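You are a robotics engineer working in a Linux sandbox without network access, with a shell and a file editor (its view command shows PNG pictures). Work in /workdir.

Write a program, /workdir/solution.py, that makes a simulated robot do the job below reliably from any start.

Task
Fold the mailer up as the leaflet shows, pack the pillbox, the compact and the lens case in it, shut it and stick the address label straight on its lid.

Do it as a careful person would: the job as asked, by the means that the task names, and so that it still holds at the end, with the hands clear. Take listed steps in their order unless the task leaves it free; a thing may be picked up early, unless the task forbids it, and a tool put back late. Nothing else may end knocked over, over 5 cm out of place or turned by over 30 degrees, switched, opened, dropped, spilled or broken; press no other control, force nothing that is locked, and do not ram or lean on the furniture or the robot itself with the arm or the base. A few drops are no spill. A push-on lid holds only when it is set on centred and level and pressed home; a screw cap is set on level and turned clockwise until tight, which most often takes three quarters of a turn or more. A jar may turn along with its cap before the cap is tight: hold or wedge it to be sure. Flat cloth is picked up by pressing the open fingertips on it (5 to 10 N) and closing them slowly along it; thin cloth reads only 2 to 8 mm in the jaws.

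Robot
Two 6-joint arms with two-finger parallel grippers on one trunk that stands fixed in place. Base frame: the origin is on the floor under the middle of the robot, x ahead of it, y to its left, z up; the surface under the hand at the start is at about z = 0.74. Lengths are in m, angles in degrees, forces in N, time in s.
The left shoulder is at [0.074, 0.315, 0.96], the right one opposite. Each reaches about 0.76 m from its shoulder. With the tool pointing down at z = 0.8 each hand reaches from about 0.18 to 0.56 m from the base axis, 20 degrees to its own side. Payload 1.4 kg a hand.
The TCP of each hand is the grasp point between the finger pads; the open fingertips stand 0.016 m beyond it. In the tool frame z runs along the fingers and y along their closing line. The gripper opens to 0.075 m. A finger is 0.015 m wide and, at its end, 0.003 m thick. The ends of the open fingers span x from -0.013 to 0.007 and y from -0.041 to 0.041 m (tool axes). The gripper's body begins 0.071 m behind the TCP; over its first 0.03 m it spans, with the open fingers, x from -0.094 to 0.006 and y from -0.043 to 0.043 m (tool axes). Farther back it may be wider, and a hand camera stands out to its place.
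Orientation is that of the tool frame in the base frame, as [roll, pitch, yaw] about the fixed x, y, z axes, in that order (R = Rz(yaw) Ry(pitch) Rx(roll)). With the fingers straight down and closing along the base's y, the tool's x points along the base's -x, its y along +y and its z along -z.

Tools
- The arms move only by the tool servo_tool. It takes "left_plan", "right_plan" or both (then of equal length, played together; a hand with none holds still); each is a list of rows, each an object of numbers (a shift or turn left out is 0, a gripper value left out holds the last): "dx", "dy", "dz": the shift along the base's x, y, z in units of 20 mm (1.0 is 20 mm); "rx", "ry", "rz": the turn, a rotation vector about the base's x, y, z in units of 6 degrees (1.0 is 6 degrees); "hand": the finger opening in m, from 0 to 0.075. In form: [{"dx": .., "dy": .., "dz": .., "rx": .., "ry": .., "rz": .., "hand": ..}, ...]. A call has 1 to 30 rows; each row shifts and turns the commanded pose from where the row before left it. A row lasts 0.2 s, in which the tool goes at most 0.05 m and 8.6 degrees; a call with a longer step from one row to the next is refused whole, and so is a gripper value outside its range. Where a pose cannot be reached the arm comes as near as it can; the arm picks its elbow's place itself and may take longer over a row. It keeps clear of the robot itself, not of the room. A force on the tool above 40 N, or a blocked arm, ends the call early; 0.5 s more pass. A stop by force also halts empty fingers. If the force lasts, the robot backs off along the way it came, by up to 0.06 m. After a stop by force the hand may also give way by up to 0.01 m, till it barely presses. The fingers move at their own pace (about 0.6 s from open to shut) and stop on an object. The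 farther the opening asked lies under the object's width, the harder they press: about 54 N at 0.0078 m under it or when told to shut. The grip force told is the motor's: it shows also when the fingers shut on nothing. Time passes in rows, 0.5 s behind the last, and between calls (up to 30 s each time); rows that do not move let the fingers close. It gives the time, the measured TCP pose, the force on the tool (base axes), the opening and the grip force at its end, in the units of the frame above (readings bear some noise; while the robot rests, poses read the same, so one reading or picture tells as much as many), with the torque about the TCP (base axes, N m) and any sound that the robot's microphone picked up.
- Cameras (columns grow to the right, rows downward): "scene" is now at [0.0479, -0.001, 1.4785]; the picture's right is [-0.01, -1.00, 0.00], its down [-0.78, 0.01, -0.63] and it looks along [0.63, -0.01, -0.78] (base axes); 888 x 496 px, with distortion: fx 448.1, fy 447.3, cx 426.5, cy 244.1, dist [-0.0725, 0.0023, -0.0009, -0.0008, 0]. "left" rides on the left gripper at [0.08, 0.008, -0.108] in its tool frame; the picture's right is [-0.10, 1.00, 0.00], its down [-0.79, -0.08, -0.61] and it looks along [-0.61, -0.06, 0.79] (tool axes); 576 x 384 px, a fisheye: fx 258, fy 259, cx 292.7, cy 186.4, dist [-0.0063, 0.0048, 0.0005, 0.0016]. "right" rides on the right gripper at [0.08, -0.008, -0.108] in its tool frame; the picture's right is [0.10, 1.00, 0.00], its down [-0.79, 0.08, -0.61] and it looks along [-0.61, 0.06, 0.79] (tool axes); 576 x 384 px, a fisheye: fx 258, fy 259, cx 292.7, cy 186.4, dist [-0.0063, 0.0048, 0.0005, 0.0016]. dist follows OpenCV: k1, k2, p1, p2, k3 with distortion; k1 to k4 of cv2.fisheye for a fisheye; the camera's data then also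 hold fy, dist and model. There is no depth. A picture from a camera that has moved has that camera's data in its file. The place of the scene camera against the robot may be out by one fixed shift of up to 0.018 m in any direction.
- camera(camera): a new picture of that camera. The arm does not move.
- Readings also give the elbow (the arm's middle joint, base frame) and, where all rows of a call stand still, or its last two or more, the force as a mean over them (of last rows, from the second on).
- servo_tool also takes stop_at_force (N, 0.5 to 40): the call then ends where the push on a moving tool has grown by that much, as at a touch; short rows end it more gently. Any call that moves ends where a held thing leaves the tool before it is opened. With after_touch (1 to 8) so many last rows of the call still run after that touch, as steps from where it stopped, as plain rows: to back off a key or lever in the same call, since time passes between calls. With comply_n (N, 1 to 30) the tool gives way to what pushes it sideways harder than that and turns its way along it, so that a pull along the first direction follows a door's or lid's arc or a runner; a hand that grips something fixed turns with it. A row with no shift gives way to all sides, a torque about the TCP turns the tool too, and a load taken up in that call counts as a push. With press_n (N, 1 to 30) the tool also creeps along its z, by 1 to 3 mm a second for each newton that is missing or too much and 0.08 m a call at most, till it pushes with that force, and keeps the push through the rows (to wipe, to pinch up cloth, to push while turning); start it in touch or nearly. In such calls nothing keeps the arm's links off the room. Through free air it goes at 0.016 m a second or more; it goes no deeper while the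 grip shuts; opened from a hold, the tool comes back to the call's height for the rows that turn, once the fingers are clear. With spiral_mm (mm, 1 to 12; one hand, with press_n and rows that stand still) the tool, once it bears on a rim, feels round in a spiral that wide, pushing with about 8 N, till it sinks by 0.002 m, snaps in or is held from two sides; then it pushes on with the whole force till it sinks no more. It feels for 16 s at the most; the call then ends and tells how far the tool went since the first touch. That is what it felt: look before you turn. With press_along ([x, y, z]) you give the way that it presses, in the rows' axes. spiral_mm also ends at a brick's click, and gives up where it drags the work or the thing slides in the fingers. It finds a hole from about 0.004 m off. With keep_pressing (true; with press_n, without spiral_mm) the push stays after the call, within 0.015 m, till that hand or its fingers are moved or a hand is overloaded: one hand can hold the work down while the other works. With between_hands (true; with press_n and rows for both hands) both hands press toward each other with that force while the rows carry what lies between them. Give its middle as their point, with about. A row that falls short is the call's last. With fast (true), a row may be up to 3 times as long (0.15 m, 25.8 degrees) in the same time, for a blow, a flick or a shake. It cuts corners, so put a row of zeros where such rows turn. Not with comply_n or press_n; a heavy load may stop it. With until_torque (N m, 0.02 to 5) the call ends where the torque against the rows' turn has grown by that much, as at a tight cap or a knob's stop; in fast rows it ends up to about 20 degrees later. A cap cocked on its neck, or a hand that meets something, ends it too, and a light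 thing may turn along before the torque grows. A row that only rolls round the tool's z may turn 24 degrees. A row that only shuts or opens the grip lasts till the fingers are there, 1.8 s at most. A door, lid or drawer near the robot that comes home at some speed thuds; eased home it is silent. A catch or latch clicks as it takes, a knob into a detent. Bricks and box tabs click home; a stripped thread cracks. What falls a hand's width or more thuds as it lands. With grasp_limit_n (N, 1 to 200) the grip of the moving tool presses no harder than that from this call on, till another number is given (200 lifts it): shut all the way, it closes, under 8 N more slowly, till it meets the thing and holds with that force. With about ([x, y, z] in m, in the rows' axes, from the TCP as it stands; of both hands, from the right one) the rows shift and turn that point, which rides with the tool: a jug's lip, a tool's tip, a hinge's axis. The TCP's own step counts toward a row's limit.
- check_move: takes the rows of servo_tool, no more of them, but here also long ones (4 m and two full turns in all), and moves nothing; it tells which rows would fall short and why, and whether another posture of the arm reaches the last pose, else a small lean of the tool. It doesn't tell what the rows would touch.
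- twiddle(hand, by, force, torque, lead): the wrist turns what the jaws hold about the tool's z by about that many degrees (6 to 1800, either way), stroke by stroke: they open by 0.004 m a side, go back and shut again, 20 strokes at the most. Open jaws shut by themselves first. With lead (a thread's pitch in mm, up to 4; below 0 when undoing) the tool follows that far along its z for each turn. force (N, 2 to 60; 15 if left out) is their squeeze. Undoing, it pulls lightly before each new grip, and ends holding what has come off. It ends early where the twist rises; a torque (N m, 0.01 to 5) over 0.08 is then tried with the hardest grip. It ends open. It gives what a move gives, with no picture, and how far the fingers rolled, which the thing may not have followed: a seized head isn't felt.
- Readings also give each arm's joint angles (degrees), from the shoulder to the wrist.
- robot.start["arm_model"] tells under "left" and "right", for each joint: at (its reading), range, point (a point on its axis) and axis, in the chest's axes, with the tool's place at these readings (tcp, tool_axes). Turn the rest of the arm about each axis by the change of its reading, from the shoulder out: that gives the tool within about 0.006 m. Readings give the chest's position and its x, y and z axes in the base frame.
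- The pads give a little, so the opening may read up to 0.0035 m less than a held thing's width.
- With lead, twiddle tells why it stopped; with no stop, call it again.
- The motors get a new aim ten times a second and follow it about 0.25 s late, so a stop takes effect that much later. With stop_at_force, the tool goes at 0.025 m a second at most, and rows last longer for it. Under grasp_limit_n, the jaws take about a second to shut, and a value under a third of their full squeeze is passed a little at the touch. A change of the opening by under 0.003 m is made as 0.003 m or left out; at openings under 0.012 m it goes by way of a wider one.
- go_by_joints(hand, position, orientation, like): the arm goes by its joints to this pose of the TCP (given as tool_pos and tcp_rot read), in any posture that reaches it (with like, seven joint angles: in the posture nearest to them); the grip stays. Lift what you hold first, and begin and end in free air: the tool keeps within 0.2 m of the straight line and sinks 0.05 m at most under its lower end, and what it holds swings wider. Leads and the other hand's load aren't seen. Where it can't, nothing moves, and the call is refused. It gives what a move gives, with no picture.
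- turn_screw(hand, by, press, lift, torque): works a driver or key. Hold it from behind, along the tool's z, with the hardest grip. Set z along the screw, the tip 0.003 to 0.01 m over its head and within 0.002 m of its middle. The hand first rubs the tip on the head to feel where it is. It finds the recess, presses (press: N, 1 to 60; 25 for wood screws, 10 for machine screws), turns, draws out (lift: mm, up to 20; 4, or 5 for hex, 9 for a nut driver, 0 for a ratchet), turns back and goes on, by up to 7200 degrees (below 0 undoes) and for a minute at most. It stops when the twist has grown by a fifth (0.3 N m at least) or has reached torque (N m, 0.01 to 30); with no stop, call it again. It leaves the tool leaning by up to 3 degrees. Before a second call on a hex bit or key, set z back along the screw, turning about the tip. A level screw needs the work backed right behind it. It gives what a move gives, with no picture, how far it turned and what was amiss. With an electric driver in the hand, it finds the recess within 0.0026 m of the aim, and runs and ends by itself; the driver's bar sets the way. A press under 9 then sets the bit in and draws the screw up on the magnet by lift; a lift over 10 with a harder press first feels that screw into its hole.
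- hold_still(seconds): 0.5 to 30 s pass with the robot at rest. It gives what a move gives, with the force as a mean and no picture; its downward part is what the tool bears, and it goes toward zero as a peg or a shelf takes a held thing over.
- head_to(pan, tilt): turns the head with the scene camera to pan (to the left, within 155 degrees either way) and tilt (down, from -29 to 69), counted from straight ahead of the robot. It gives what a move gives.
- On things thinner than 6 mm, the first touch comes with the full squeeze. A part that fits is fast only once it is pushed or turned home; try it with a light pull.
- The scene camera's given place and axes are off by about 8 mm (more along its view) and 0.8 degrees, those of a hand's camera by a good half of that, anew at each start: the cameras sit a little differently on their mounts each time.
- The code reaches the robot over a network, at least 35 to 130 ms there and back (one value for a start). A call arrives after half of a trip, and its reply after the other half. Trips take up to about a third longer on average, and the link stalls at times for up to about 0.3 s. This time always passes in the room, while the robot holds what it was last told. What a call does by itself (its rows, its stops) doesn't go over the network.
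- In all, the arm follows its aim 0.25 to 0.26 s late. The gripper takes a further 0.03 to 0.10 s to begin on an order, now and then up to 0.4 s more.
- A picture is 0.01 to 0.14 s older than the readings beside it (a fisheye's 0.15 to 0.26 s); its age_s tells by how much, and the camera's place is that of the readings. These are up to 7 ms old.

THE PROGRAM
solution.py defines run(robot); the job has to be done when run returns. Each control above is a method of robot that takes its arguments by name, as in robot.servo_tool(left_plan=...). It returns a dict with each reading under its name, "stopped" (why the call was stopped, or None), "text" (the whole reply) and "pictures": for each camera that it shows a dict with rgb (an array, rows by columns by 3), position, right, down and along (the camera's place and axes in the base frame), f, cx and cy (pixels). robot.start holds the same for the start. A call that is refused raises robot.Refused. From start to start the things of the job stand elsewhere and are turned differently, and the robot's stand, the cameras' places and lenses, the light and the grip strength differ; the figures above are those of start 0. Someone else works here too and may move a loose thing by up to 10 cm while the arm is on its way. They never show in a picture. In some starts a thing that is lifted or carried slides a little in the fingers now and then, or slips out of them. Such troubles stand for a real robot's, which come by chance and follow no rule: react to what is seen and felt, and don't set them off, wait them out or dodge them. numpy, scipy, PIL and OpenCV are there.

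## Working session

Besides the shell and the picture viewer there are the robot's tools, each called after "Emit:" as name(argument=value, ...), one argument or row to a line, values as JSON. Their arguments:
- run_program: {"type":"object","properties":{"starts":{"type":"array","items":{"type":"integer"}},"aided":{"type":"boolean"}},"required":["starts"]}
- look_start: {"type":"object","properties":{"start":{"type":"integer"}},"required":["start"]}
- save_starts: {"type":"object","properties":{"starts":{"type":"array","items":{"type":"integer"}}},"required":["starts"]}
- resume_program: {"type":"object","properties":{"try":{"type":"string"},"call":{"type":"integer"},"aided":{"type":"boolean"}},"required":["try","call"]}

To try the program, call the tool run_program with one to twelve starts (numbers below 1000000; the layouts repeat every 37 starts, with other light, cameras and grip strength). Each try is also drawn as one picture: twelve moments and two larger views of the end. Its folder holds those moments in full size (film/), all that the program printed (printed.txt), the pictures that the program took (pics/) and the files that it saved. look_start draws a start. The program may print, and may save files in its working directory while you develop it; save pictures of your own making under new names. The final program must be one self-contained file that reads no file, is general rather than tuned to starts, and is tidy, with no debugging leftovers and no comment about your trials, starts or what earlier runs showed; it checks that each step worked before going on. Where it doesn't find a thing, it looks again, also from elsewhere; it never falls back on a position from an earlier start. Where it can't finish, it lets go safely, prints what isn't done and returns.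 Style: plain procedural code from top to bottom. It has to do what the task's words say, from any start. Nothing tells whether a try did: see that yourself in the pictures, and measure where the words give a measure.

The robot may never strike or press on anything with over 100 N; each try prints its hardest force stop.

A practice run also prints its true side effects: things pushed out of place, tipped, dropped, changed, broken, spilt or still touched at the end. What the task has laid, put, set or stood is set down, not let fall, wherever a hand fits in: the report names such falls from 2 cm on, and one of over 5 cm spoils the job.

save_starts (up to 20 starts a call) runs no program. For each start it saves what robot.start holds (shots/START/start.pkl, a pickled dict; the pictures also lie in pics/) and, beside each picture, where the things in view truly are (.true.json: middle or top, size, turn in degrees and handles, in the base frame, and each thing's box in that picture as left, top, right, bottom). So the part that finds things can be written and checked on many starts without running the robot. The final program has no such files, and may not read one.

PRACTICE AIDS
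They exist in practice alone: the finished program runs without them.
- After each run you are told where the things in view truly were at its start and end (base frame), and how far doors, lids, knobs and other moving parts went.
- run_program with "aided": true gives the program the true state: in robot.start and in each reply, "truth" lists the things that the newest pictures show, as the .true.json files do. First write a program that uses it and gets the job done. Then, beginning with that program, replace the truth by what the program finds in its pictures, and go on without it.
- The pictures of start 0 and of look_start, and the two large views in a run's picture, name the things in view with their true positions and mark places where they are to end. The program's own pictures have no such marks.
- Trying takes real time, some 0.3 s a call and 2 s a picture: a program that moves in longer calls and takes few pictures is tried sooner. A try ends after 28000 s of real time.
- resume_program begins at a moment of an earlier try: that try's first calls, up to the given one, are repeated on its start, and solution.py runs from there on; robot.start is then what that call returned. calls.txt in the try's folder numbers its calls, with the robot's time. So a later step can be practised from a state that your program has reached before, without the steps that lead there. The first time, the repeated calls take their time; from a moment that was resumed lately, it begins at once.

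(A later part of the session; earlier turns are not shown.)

```bash
cd /workdir; ls dev; cat dev/b.sh; cat dev/lib.py; cat dev/act.py
```

```text
act.py
b.sh
cam.py
dbg.py
exp1.py
exp10.py
exp11.py
exp12.py
exp13.py
exp14.py
exp15.py
exp16.py
exp17.py
exp18.py
exp19.py
exp2.py
exp20.py
exp21.py
exp22.py
exp23.py
exp24.py
exp25.py
exp26.py
exp27.py
exp28.py
exp29.py
exp3.py
exp30.py
exp31.py
exp32.py
exp4.py
exp5.py
exp6.py
exp7.py
exp8.py
exp9.py
fake.py
flat.py
geo.py
kin.py
l.sh
last.sh
lay.pkl
lib.py
model.py
mont.py
motion.py
motion0.py
paths.py
show.py
t1.py
t10.py
t11.py
t12.py
t13.py
t14.py
t15.py
t16.py
t17.py
t18.py
t19.py
t2.py
t20.py
t3.py
t4.py
t5.py
t6.py
t7.py
t8.py
t9.py
tips.py
cd /workdir; cat dev/kin.py dev/cam.py dev/model.py dev/tips.py dev/motion.py dev/flat.py dev/dbg.py "$@" > solution.py; python3 -m py_compile solution.py
def run(robot):
    if robot.start['t']<1: begin(robot)
    else:
        S.update(robot=robot,reply=robot.start)
        import glob
        for f in sorted(glob.glob('/workdir/runs/*/state_*.pkl')):
            if FROM in f: S.update(pickle.load(open(f,'rb')))
    for h in SIDE: S[h]['push']=wrench(S[h]['push']);S[h].setdefault('bias',np.zeros(6))
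    try: work()
    except Failed as e: note('FAILED',e)
    finally: dump()
def lean(p,heading,tilt=0,toward=None,point=(0,0,0)):
    """heading: where the camera side points (deg); tilt: how far the wrist leans toward `toward` (deg)."""
    a=math.radians(heading); t=math.radians(heading if toward is None else toward)
    R=rotmat(np.array([-math.sin(t),math.cos(t),0])*math.radians(tilt))@tool((0,0,0),(0,0,-1),(math.cos(a),math.sin(a),0))[:3,:3]
    return frame(R,np.asarray(p,float)-R@point)
def park(*hands):
    move(**{h:lean((0.27,0.4*SIDE[h],0.93),180) for h in hands})
def survey(B):
    views=[];tips={}
    for h,s in SIDE.items():
        move(**{h:B@lean((-0.04,0.08*s,0.15),180-30*s)})
        for p,head,tilt,tow in [((-0.0,0.03,0.08),150,10,150),((-0.03,0.02,0.07),80,25,140),((0.02,0.0,0.07),130,35,130),((-0.06,-0.03,0.07),220,15,150),((0.03,0.07,0.07),180,25,90),((-0.07,0.03,0.08),130,10,240)]:
            move(**{h:B@lean((p[0],p[1]*s,p[2]),head*s,tilt,tow*s)},rest=2)
            settle(h,within=0.002,tries=1)
            pic=snap(h,'cal')
            X,n,part,info=fit_blank(pic,inv(fk(h,joints(h))@S[h]['eye'])@B)
            t=find_tips(pic)
            note(h,n,part,t is not None)
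            if t is not None: tips.setdefault(h,[]).append(t)
            if n>120 and part>0.7: views.append(dict(hand=h,q=motor_angles(h),way=S[h]['way'].copy(),X=X))
        tips[h]=(pic,np.median(tips[h],0))
        move(**{h:B@lean((-0.04,0.08*s,0.15),180-30*s)})
        park(h)
    return calibrate(views,tips,B)
def swing(hand,push,rows=5):
    """With the arm at rest where it is, lean the wrist on with this force."""
    H=S[hand]; q=joints(hand); tau=jacobian(hand,q)[:3].T@push
    way=np.where((np.arange(6)>2)&(np.abs(tau)>0.1),np.sign(tau),0)
    H['want']=q; H['way']=way
    send({hand:[(q,H['grip'],np.asarray(push)*k/rows) for k in list(range(rows+1))+[rows]]})
def pose(p,heading,pitch=0,roll=0,point=(0,0,0)):
    """heading: where the camera side points; pitch: wrist leans to the camera side; roll: wrist leans to the tool's +y."""
    R=rz(math.radians(heading))@rx(math.pi+math.radians(roll))@ry(-math.radians(pitch))
    return frame(R,np.asarray(p,float)-R@point)
def ang(name):
    return ([t['now'] for t in LOG[-1]['truth'] if t['name']=='mailer '+name]+[np.nan])[0]
def tellp(tag,h,pt):
    B=inv(S['box']);a=apply(B@where(h),pt)
    note(tag,h,'pt',a*1000,'off',(a-apply(B@wanted(h),pt))*1000,'F',S['reply'][h+'_ft_force'],'g',S['reply'][h+'_gripper_width'],S['reply'][h+'_grip_force'])
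def refit(hand,tag=''):
    pic=snap(hand,tag)
    m=[t for t in LOG[-1]['truth'] if t['name']=='mailer'][0]
    G=frame(rz(np.radians(m['yaw']+90)),[m['centre'][0]-0.0075,m['centre'][1]+0.004,0.7415])
    C=fk(hand,joints(hand))@S[hand]['eye']
    X,n,part,info=fit_blank(pic,inv(C)@G)
    T=C@X;note('fit',n,round(part,2),T[:3,3]*1000,np.degrees(rotvec(T[:3,:3])))
    S['box']=frame(rz(rotvec(T[:3,:3])[2]),[T[0,3],T[1,3],0.7415])
    return S['box']

def about(p,R): return frame(R,np.asarray(p,float)-R@p)
def squeeze(h,F,rows=2,g=0.0):
    H=S[h]
    send({h:[(H['want'],g,H['push'])]*rows},grasp_limit_n=F)
SHORT={'front wall':'front','back wall':'back','lid':'lid','tuck flap':'tuck'}
for _s in SIDE:
    for a,b in (('front ear','front ear'),('back ear','back ear'),('lid wing','wing'),('outer wall','outer'),('wall top','top'),('inner wall','inner')): SHORT[_s+' '+a]=_s+' '+b
def look(tag='',cam='scene'):
    snap(cam,tag)
    A=S.setdefault('angles',{})
    for t in LOG[-1]['truth']:
        if t['name']=='mailer':
            if t['tilt']<7: S['box']=frame(rz(np.radians(t['yaw']+90)),[t['centre'][0]-0.0075,t['centre'][1]+0.004,0.7415])
        elif t['name'][7:] in SHORT and 'now' in t: A[SHORT[t['name'][7:]]]=t['now']
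    return S['box'],A
def tell6(tag,h):
    B=inv(S['box']);D=where(h)@inv(wanted(h))
    note(tag,h,'at',(B@where(h))[:3,3]*1000,'off',B[:3,:3]@(where(h)[:3,3]-wanted(h)[:3,3])*1000,'rot',B[:3,:3]@np.degrees(rotvec(D[:3,:3])),'bias',np.degrees(S[h]['bias']),'g',S['reply'][h+'_gripper_width'])
def floor_at(th): return about((0.0565,0,0),ry(np.radians(th)))
def wall(a): return panel_frames({'front':a})['front']
def up(T,z): return frame(None,(0,0,z))@T
def wait(t): S['reply']=S['robot'].hold_still(seconds=t)
def hold(h,T,force=18,high=0.08):
    move(**{h:[(up(T,high),0.0),up(T,0.01)]});settle(h)
    move(**{h:[T,(None,None,(0,0,-force))]},speed=0.03)
def let_go(h,high=0.09):
    unload(h);move(**{h:[up(wanted(h),0.01),up(wanted(h),high)]})
def pry(h,E,heading,pitch,L=0.063,shut=True):
    s=1 if heading==270 else -1;w=0.075;d=E[:3,0]
    def f(z,roll,x,w=w): return E@pose((x,0,z),heading,pitch,s*roll,(0.005,-s*w/2,0))
    x=-L-0.003+w
    move(**{h:[(f(0.1,2,x),w),f(0.012,2,x)]});settle(h)
    move(**{h:f(0.002,2,x)},speed=0.015)
    move(**{h:[(None,None,d*1.5+(0,0,-10)),(None,None,d*3+(0,0,-22))]},rest=2)
    for stage in range(2):
        squeeze(h,13,1,0.045)
        g=S['reply'][h+'_gripper_width'];x=(inv(E)@where(h)@(0.005,-s*g/2,0,1))[0];note('squeezed',g,'inner at %.1f'%(x*1000))
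        move(**{h:[(f(0.002,roll,x,g),None,d*1+(0,0,-22)) for roll in (-5,-15,-28,-36,-43)]},speed=0.06,rest=2)
        g=S['reply'][h+'_gripper_width'];note('rolled',g,(inv(E)@where(h)@(0.005,-s*g/2,0,1))[:3]*1000);look('rolled',h)
        move(**{h:[(f(0.002,-43,x),w,d*1.5+(0,0,-12))]},options=dict(grasp_limit_n=200))
        if stage and not shut:
            unload(h);move(**{h:[f(0.02,-40,x+0.01),f(0.1,-10,x)]});return
        move(**{h:[f(0.002,roll,x+0.002) for roll in (-28,-15)]+[(f(0.002,0,x+0.002),None,d*2+(0,0,-22 if stage==0 else -3))]},speed=0.12);look('back',h)
    a=26;D=L*math.sin(math.radians(a))-0.002;keys=[]
    for t in np.radians(np.linspace(a,90,7)):
        g=D/math.tan(t)+0.003/math.sin(t)
        keys.append((E@pose((-L*math.cos(t)-0.0015,0,L*math.sin(t)-D),heading,pitch,0,(0.005,s*g/2,0)),g if t<1.55 else 0.0,(0,0,-2.5,*(0.2*E[:3,1]))))
    move(**{h:keys},speed=0.05,rest=2);tell6('shut',h);look('shut',h)
def key(B,th,al,f=0,m=0,c=0):
    T=B@floor_at(th)@wall(al)@S['G']
    F=B[:3,:3]@ry(np.radians(th))@(c,0,f)
    M=B[:3,1]*m+np.cross(apply(B@floor_at(th),(-0.0565,-0.02,0))-apply(T,(0,0,-TIP)),F)
    return (T,None,np.r_[F,M])
def relax(h,g=None):
    H=S[h];unload(h);H['way']=np.zeros(6);H['want']=joints(h)
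    send({h:[(H['want'],H['grip'],NO_PUSH)]*3})
    if g is not None: send({h:[(H['want'],g,NO_PUSH)]*3},grasp_limit_n=200)
def ratchet(h,E,heading,pitch,L=0.063,enough=0.05):
    s=1 if heading==270 else -1;w=0.075;d=E[:3,0]
    def f(z,roll,x,w=w): return E@pose((x,0,z),heading,pitch,s*roll,(0.005,-s*w/2,0))
    x=-L-0.004+w
    move(**{h:[(f(0.1,2,x),w),f(0.012,2,x)]})
    for stage in range(4):
        settle(h,tries=2)
        move(**{h:f(0.002,2,x)},speed=0.02)
        move(**{h:[(None,None,d*1.5+(0,0,-10)),(None,None,d*3+(0,0,-22))]},rest=2)
        squeeze(h,13,1,0.042)
        g=S['reply'][h+'_gripper_width'];x=(inv(E)@where(h)@(0.005,-s*g/2,0,1))[0];note('squeezed',g,'inner at %.1f'%(x*1000))
        move(**{h:[(f(0.002,roll,x,g),None,d*1+(0,0,-22)) for roll in (-5,-15,-28,-36,-43)]},speed=0.06,rest=6)
        look('rolled',h)
        move(**{h:[(f(0.002,-43,x),w,(0,0,-10))]},options=dict(grasp_limit_n=200))
        done=g-x<enough
        x=0.004
        move(**{h:[(f(0.008,-38,x),None,NO_PUSH)]+([f(0.1,-10,x)] if done else [f(0.01,-20,x),f(0.008,2,x)])});look('back',h)
        if done: return
```

```bash
cd /workdir; cat dev/paths.py; cat dev/motion.py; cat dev/exp32.py; cat dev/dbg.py
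```

```text
def ear_keys(B,h,which,al):
    s=SIDE[h];n='%s %s ear'%(h,which);x=1 if which=='back' else -1
    def at(e,u,heading,pitch,roll,f=0,r=0.034):
        F=panel_frames({which:al,n:e})[n]
        return (B@pose(apply(F,(x*(0.0565+u),s*(0.085+r),-0.006)),-s*heading,pitch,s*roll,(0.002,0,0)),0.0,B[:3,:3]@F[:3,2]*f)
    if which=='front':
        start=(B@pose((-0.118,s*0.116,0.014),-s*115,0,s*16),0.0,NO_PUSH)
        return [up(start[0],0.09),start],[at(0,.014,115,0,26,0.5),at(45,.013,140,0,25,1),at(90,.014,170,8,26,1.4),at(120,.015,185,6,24,1.6),at(140,.014,185,2,20,1.7),at(162,.013,185,0,15,1.8)],[at(135,.016,185,4,20),at(110,.018,180,8,20),at(72,.03,175,12,20)]
    P=lambda p:B@pose((p[0],s*p[1],p[2]),180,0,s*45)
    return [P((0.11,0.185,0.13)),P((0.11,0.145,0.06)),P((0.09,0.128,0.012))],[at(0,.016,180,0,45,0.5,.041),at(25,.014,180,5,42,1,.04),at(55,.012,180,18,35,1.1,.038),at(90,.012,180,30,22,1.2),at(120,.012,180,38,20,1.3),at(140,.012,180,40,20,1.5),at(162,.012,180,42,15,1.7)],[at(135,.012,180,40,20),at(110,.012,180,38,20),at(72,.025,180,30,25)]
def side_keys(B,h,a0=43):
    s=SIDE[h]
    def at(outer,top,inner,roll,g,f,r=0.037,gap=0.003,t=0.0):
        n=h+' inner';F=panel_frames({h+' outer':outer,h+' top':top,n:inner})[n]
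        p=apply(F,(-0.002,s*(0.158+r),-gap))
        return (B@pose(p,180,15+15*min(1,outer/75),s*roll,(0.005,-s*g/2,0)),g,B[:3,:3]@F[:3,:3]@(0,s*t,f))
    t=math.radians(a0)
    out=B@pose((-0.005,s*(0.169+0.0635*math.cos(t)),max(0.004,0.0635*math.sin(t)-0.018)),180,15,s*22,(0.005,0,0))
    lift=[at(0,0,a,30,0,1.5,0.047,0.005) for a in (35,52) if a>a0+3]
    return [up(out,0.09),out],lift+[at(0,3,74,22,0,2,0.032,0.007),at(15,8,72,22,0.012,2.5,0.033,0.006,0.4),at(35,10,72,20,0.035,2.5,0.035,0.005,0.4),at(55,10,72,16,0.055,2.5,t=0.5),at(75,10,72,12,0.058,2.7,t=0.7),at(90,10,75,8,0.054,3,t=1)],\
        [at(90,10,90,6,0.045,3,0.038,0.002,1),at(90,10,108,2,0.038,3,0.039,0.002,0.5),at(90,12,128,0,0.030,3,0.041,0.002),at(90,15,142,0,0.021,3,0.042,0.0015),at(90,45,128,0,0.014,2,0.044,0.0015)]
def prop_keys(B,h,al):
    s=SIDE[h]
    def at(a,pitch,f=0,Y=0.105,back=0.004):
        F=panel_frames({'back':a})['back']
        return (B@pose(apply(F,(0.0565+0.105,s*Y,-back)),180,pitch,s*48,(0.007,0,0)),0.0,B[:3,:3]@F[:3,2]*f)
    return [at(al,12,0,0.17,0.045),at(al,12,0,0.105,0.045)],[at(al+5,8,0.3,back=0.012),at(91,0,0.8)]
def span(P,Q,heading,pitch,thick=0.0,x=0.005):
    """Pose and opening that put the fingertips at P (tool -y) and Q (tool +y)."""
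    y=unit(Q-P);R0=pose((0,0,0),heading,0,0)[:3,:3]
    ax=unit(R0[:,0]-y*(R0[:,0]@y));R=np.c_[ax,y,np.cross(ax,y)]@ry(-math.radians(pitch))
    return frame(R,(P+Q)/2-R@(x,0,0)),np.linalg.norm(Q-P)-2*thick
def tee(B,h,front,back,fe,be,f=0,z=0):
    s=SIDE[h];F=panel_frames({'front':front,'back':back,h+' front ear':fe,h+' back ear':be})
    a=apply(F[h+' front ear'],(-0.1075,s*0.131,0));b=apply(F[h+" back ear"],(0.110,s*0.126,0))
    T,g=span(*((a,b) if s>0 else (b,a)),180-90*s,0,0.002,0.002)
    return (up(B@T,z),g,(0,0,-f))
def vee(B,h,outer,top,inner,f=0,ri=0.035,ro=0.04,gap=0.0015,pitch=30,fo=0):
    s=SIDE[h];F=panel_frames({h+' outer':outer,h+' top':top,h+' inner':inner})
    a=apply(F[h+' inner'],(-0.002,s*(0.158+ri),-gap));b=apply(F[h+' outer'],(-0.002,s*(0.088+ro),-gap))
    T,g=span(*((a,b) if s>0 else (b,a)),180,pitch)
    return (B@T,g,B[:3,:3]@(F[h+' inner'][:3,2]*f+F[h+' outer'][:3,2]*fo))
def raise_keys(B,h,a0):
    s=SIDE[h]
    def at(outer,top,inner,roll,g,f,r=0.037,gap=0.003,t=0.0):
        n=h+' inner';F=panel_frames({h+' outer':outer,h+' top':top,n:inner})[n]
        p=apply(F,(-0.002,s*(0.158+r),-gap))
        return (B@pose(p,180,15+10*min(1,outer/60),s*roll,(0.005,-s*g/2,0)),g,B[:3,:3]@F[:3,:3]@(0,s*t,f))
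    t=math.radians(a0)
    out=B@pose((-0.005,s*(0.169+0.0635*math.cos(t)),max(0.004,0.0635*math.sin(t)-0.018)),180,15,s*22,(0.005,0,0))
    lift=[at(0,0,a,30,0,1.5,0.047,0.005) for a in (35,52) if a>a0+3]
    return [up(out,0.09),out],lift+[at(0,3,74,24,0,2,0.032,0.007),at(15,8,72,26,0.014,2.5,0.033,0.006,0.4),at(35,10,72,32,0.045,2.5,0.035,0.005,0.4),at(50,10,76,40,0.062,2.5,0.035,t=0.5),at(62,10,84,46,0.058,2.7,0.033,t=0.5),
        vee(B,h,76,10,92,2.5,0.033,0.043,pitch=25,fo=1),vee(B,h,91,10,84,2.5,0.035,0.043,pitch=28,fo=3)]
def ear_hold(B,h,al,g=0.0,f=0,e=90):
    s=SIDE[h];n=h+' back ear';F=panel_frames({'back':al,n:e})[n]
    return (B@pose(apply(F,(0.0565+0.026,s*(0.085+0.034),0)),180,36+al-91,0),g,(0,0,-f))


# The joints are springs behind dry friction: how stiff they are, and how far they trail their aim
# when they go down and when they go up.
STIFF = np.array([80.0, 80.0, 80.0, 10.0, 10.0, 10.0])
TRAIL = np.radians([[-0.38, -2.1, -1.1, -1.35, -0.95, -0.72], [0.38, 1.5, 0.75, 1.1, 0.9, 0.72]])
PLAY = np.radians([0.25, 0.05, 0.0, 0.1, 0.2, 0.08])
MOST_BIAS = np.radians([1.2, 1.5, 1.2, 5, 5, 3])
TIP = 0.016
NO_PUSH = np.zeros(6)

S = {}


class Failed(Exception):
    """A step could not be done."""


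def begin(robot):
    S.clear()
    S.update(robot=robot, reply=robot.start)
    for hand in SIDE:
        pose = read_pose(robot.start, hand)
        S[hand] = dict(aim=pose, want=ik(hand, pose)[0], way=np.zeros(6), push=NO_PUSH, trail=TRAIL.copy(),
                       grip=robot.start[hand + '_gripper_width'], offset=np.zeros(6), play=PLAY.copy(), bias=np.zeros(6),
                       eye=inv(pose) @ cam_pose(robot.start['pictures'][hand]))


def jacobian(hand, q):
    L = links(hand, q)
    axes = [T[:3, a] for T, a in zip(L, (2, 1, 1, 1, 0, 2))]
    return np.array([np.r_[np.cross(a, L[-1][:3, 3] - T[:3, 3]), a] for a, T in zip(axes, L)]).T


def motor_angles(hand):
    return ik(hand, read_pose(S['reply'], hand))[0]


def joints(hand):
    """The true joint angles, as far as they are known."""
    H = S[hand]
    return motor_angles(hand) + H['offset'] - H['play'] * H['way']


def to_tip(T):
    return T @ frame(None, (0, 0, TIP))


def tip_ik(hand, T):
    return ik(hand, T @ frame(None, (0, 0, -TIP)))


def where(hand):
    """Pose of the point between the fingertips."""
    return to_tip(fk(hand, joints(hand)))


def wanted(hand):
    return to_tip(fk(hand, S[hand]['want']))


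def wrench(push):
    """A force, or a force and a torque, as six numbers."""
    return np.r_[push, 0, 0, 0][:6]


def send(rows, **options):
    """rows: hand -> list of (joint angles, opening, push). The aim leads by the friction and the push."""
    aims = {}
    for hand, path in rows.items():
        H = S[hand]
        aims[hand] = [(H['aim'], H['grip'])]
        for q, grip, push in path:
            H['way'] = np.clip(H['way'] + (q - H['want']) / np.radians(0.06), -1, 1)
            lead = H['trail'].mean(0) + H['way'] * (np.diff(H['trail'], axis=0)[0] / 2 + H['play'])
            lead = lead + jacobian(hand, q).T @ push / STIFF + H['bias'] - H['offset']
            H['aim'] = fk(hand, np.clip(q + lead, Q_LOW + 0.005, Q_HIGH - 0.005))
            H['want'], H['grip'], H['push'] = q, grip, push
            aims[hand].append((H['aim'], grip))
    done, now = 0, {hand: a.pop(0)[0] for hand, a in aims.items()}
    while done < len(path):
        plans, owner = {hand + '_plan': [] for hand in rows}, []
        for k in range(done, len(path)):
            steps = {hand: row_between(now[hand], a[k][0]) for hand, a in aims.items()}
            size = np.array([list(row.values()) for row in steps.values()])
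            parts = int(max(np.linalg.norm(size[:, :3], axis=1).max() / 2.4, np.linalg.norm(size[:, 3:], axis=1).max() / 1.38)) + 1
            if owner and len(owner) + parts > 30:
                break
            owner += [k] * parts
            for hand, row in steps.items():
                plans[hand + '_plan'] += [dict({n: v / parts for n, v in row.items()}, hand=float(aims[hand][k][1]))] * parts
                now[hand] = aims[hand][k][0]
        reply = S['reply'] = S['robot'].servo_tool(**plans, **options)
        said(reply)
        done = owner[-1] + 1
        if reply['stopped']:
            now = {hand: read_pose(reply, hand) for hand in rows}
            row = re.search(r'row (\d+)', reply['stopped'])
            if 'held thing' in reply['stopped'] and row:
                done = owner[int(row.group(1)) - 1]
                continue
            for hand in rows:
                S[hand].update(aim=now[hand], way=np.zeros(6), push=NO_PUSH, bias=np.zeros(6))
                S[hand]['want'] = joints(hand)
            return False
    return True


def move(speed=0.12, rest=1, options=None, **paths):
    """Lead the fingertips through their paths together. A path is a pose or a list of poses, each alone or
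    as (pose, opening, push), where None keeps what was; paths of several poses keep step with each other."""
    count = max(len(p) if isinstance(p, list) else 1 for p in paths.values())
    keys = {}
    for hand, path in paths.items():
        H = S[hand]
        keys[hand] = [(wanted(hand), H['grip'], H['push'])]
        for key in path if isinstance(path, list) else [path]:
            key = (key + (None,) * 2)[:3] if isinstance(key, tuple) else (key, None, None)
            keys[hand].append(tuple(old if new is None else new for old, new in zip(keys[hand][-1], key)))
        keys[hand] += [keys[hand][-1]] * (count + 1 - len(keys[hand]))
    rows = {hand: [] for hand in paths}
    for k in range(count):
        n = 1
        for key in keys.values():
            A, B = key[k][0], key[k + 1][0]
            way = max(np.linalg.norm(B[:3, 3] - A[:3, 3]), 0.2 * np.linalg.norm(rotvec(B[:3, :3] @ A[:3, :3].T)))
            n = max(n, math.ceil(way / (0.2 * speed) - 0.01))
        for hand, key in keys.items():
            (A, g0, f0), (B, g1, f1) = key[k], key[k + 1]
            for i in range(1, n + 1):
                q, margin = tip_ik(hand, blend(A, B, i / n))
                if margin < 0:
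                    raise Failed('a place is out of the %s hand\'s reach' % hand + str(np.degrees(q)) + str(B[:3, 3] * 1000))
                rows[hand].append((q, g0 + (g1 - g0) * i / n, wrench(f0) + (wrench(f1) - wrench(f0)) * i / n))
    for path in rows.values():
        path += [path[-1]] * rest
    return send(rows, **(options or {}))


def settle(*hands, within=0.001, tries=4):
    """In free air: learn the friction from what is missing, and close the gap."""
    for _ in range(tries):
        rows = {}
        for hand in hands:
            H = S[hand]
            gap = H['want'] - joints(hand)
            miss = jacobian(hand, H['want']) @ gap
            if np.linalg.norm(miss[:3]) < within and np.linalg.norm(miss[3:]) < 10 * within:
                continue
            for j in np.nonzero(np.abs(gap) > np.radians(0.05))[0]:
                if abs(H['way'][j]) > 0.9:
                    k = int(H['way'][j] > 0)
                    H['trail'][k, j] = np.clip(H['trail'][k, j] + 0.75 * gap[j], TRAIL[k, j] - 0.03, TRAIL[k, j] + 0.03)
                if gap[j] * H['way'][j] > 0 or abs(gap[j]) > np.radians(0.15):
                    H['way'][j] = np.sign(gap[j])
            rows[hand] = [(H['want'], H['grip'], H['push'])] * 2
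        if not rows:
            return
        send(rows)


def make_up(hand, gain=0.7):
    """Under load: add what the joints fell short by to their lead. Gives how far the fingertips are off."""
    H = S[hand]
    gap = H['want'] - joints(hand)
    H['bias'] = np.clip(H['bias'] + gain * gap, -MOST_BIAS, MOST_BIAS)
    return np.linalg.norm(where(hand)[:3, 3] - wanted(hand)[:3, 3])


def carry(hand, keys, speed=0.06, within=0.0015, tries=3, tag=''):
    """Lead a loaded hand through its keys, a call each, and close the gap at the last."""
    H = S[hand]
    for key in keys:
        move(speed, **{hand: key})
        tell6(tag, hand)
        miss = make_up(hand)
    for _ in range(tries):
        if miss < within:
            break
        send({hand: [(H['want'], H['grip'], H['push'])] * 2})
        tell6(tag + ' again', hand)
        miss = make_up(hand)


def unload(hand):
    S[hand].update(bias=np.zeros(6), push=NO_PUSH)
FROM='048_start0/state_pried'
def work():
    B,A=look()
    for h,o in (('left','right'),('right','left')):
        hold(o,B@pose((0.005,0.035*SIDE[o],0.002),180,15,15*SIDE[o]),18,0.11);B,A=look('holder')
        for which in ('back','front'):
            a,b,c=ear_keys(B,h,which,min(90,A[which]))
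            move(**{h:[(k if isinstance(k,tuple) else (k,0.0)) for k in a]});settle(h)
            move(**{h:b},speed=0.06,rest=3);make_up(h);send({h:[(S[h]['want'],0.0,S[h]['push'])]*10});tell6('ear',h);look('ear',h)
            unload(h);move(**{h:c+[up(c[-1][0],0.1)]})
        let_go(o,0.11);move(**{o:B@pose((-0.05,0.2*SIDE[o],0.15),180,15,0),h:B@pose((-0.05,0.2*SIDE[h],0.15),180,15,0)})
        B,A=look('side done')
    mark('ears')


import pickle, time, os
LOG = []
SEEN = {}
np.set_printoptions(precision=1, suppress=True, linewidth=200)
def note(*a):
    with open('log.txt', 'a') as f:
        print('%.0f' % S['reply'].get('t', 0), *a, file=f)
def state():
    return {k: (dict(v) if k in SIDE else v) for k, v in S.items() if k not in ('robot', 'reply')}
def snap(c, tag=''):
    p = S['robot'].camera(camera=c)
    LOG.append(dict(cam=c, tag=tag, pic=p['pictures'][c], r={k: v for k, v in S['reply'].items() if k not in ('pictures', 'text')},
                    S=pickle.loads(pickle.dumps(state())), truth=p.get('truth')))
    if p.get('truth'):
        note('  pic', len(LOG) - 1, c, tag, '|', ' '.join('%s=%.0f' % (''.join(w[0] for w in t['name'].split()[1:]), t['now']) for t in p['truth'] if 'now' in t and abs(t['now'] - SEEN.get(t['name'], 0)) > 1.5 and not SEEN.update({t['name']: t['now']})),
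             *[w for w in [(t['centre'], t['yaw'] + 90, t['tilt']) for t in p['truth'] if t['name'] == 'mailer'] if w != SEEN.get('box') and not SEEN.update(box=w)])
    return p['pictures'][c]
def dump():
    pickle.dump(LOG, open('log.pkl', 'wb'))
def tell(tag, *hands):
    for h in hands:
        B = inv(S['box'])
        note(tag, h, 'at', (B @ where(h))[:3, 3] * 1000, 'off', B[:3, :3] @ (where(h)[:3, 3] - wanted(h)[:3, 3]) * 1000, 'F', S['reply'][h + '_ft_force'], 'g', S['reply'][h + '_gripper_width'])
def mark(name):
    """Checkpoint for resume_program."""
    S['reply'] = S['robot'].hold_still(seconds=0.5)
    pickle.dump(state(), open('state_%s.pkl' % name, 'wb'))
    note('MARK', name, S['reply']['t'])
def said(r):
    for l in r['text'].split('\n'):
        if l.strip() and not l.startswith(('left_','right_','t:','chest','head')) and 'joints allow' not in l and 'stops so far' not in l:
            note('SAID',l[:200])
            if 'out of reach' in l: raise Failed(l[:60])
```

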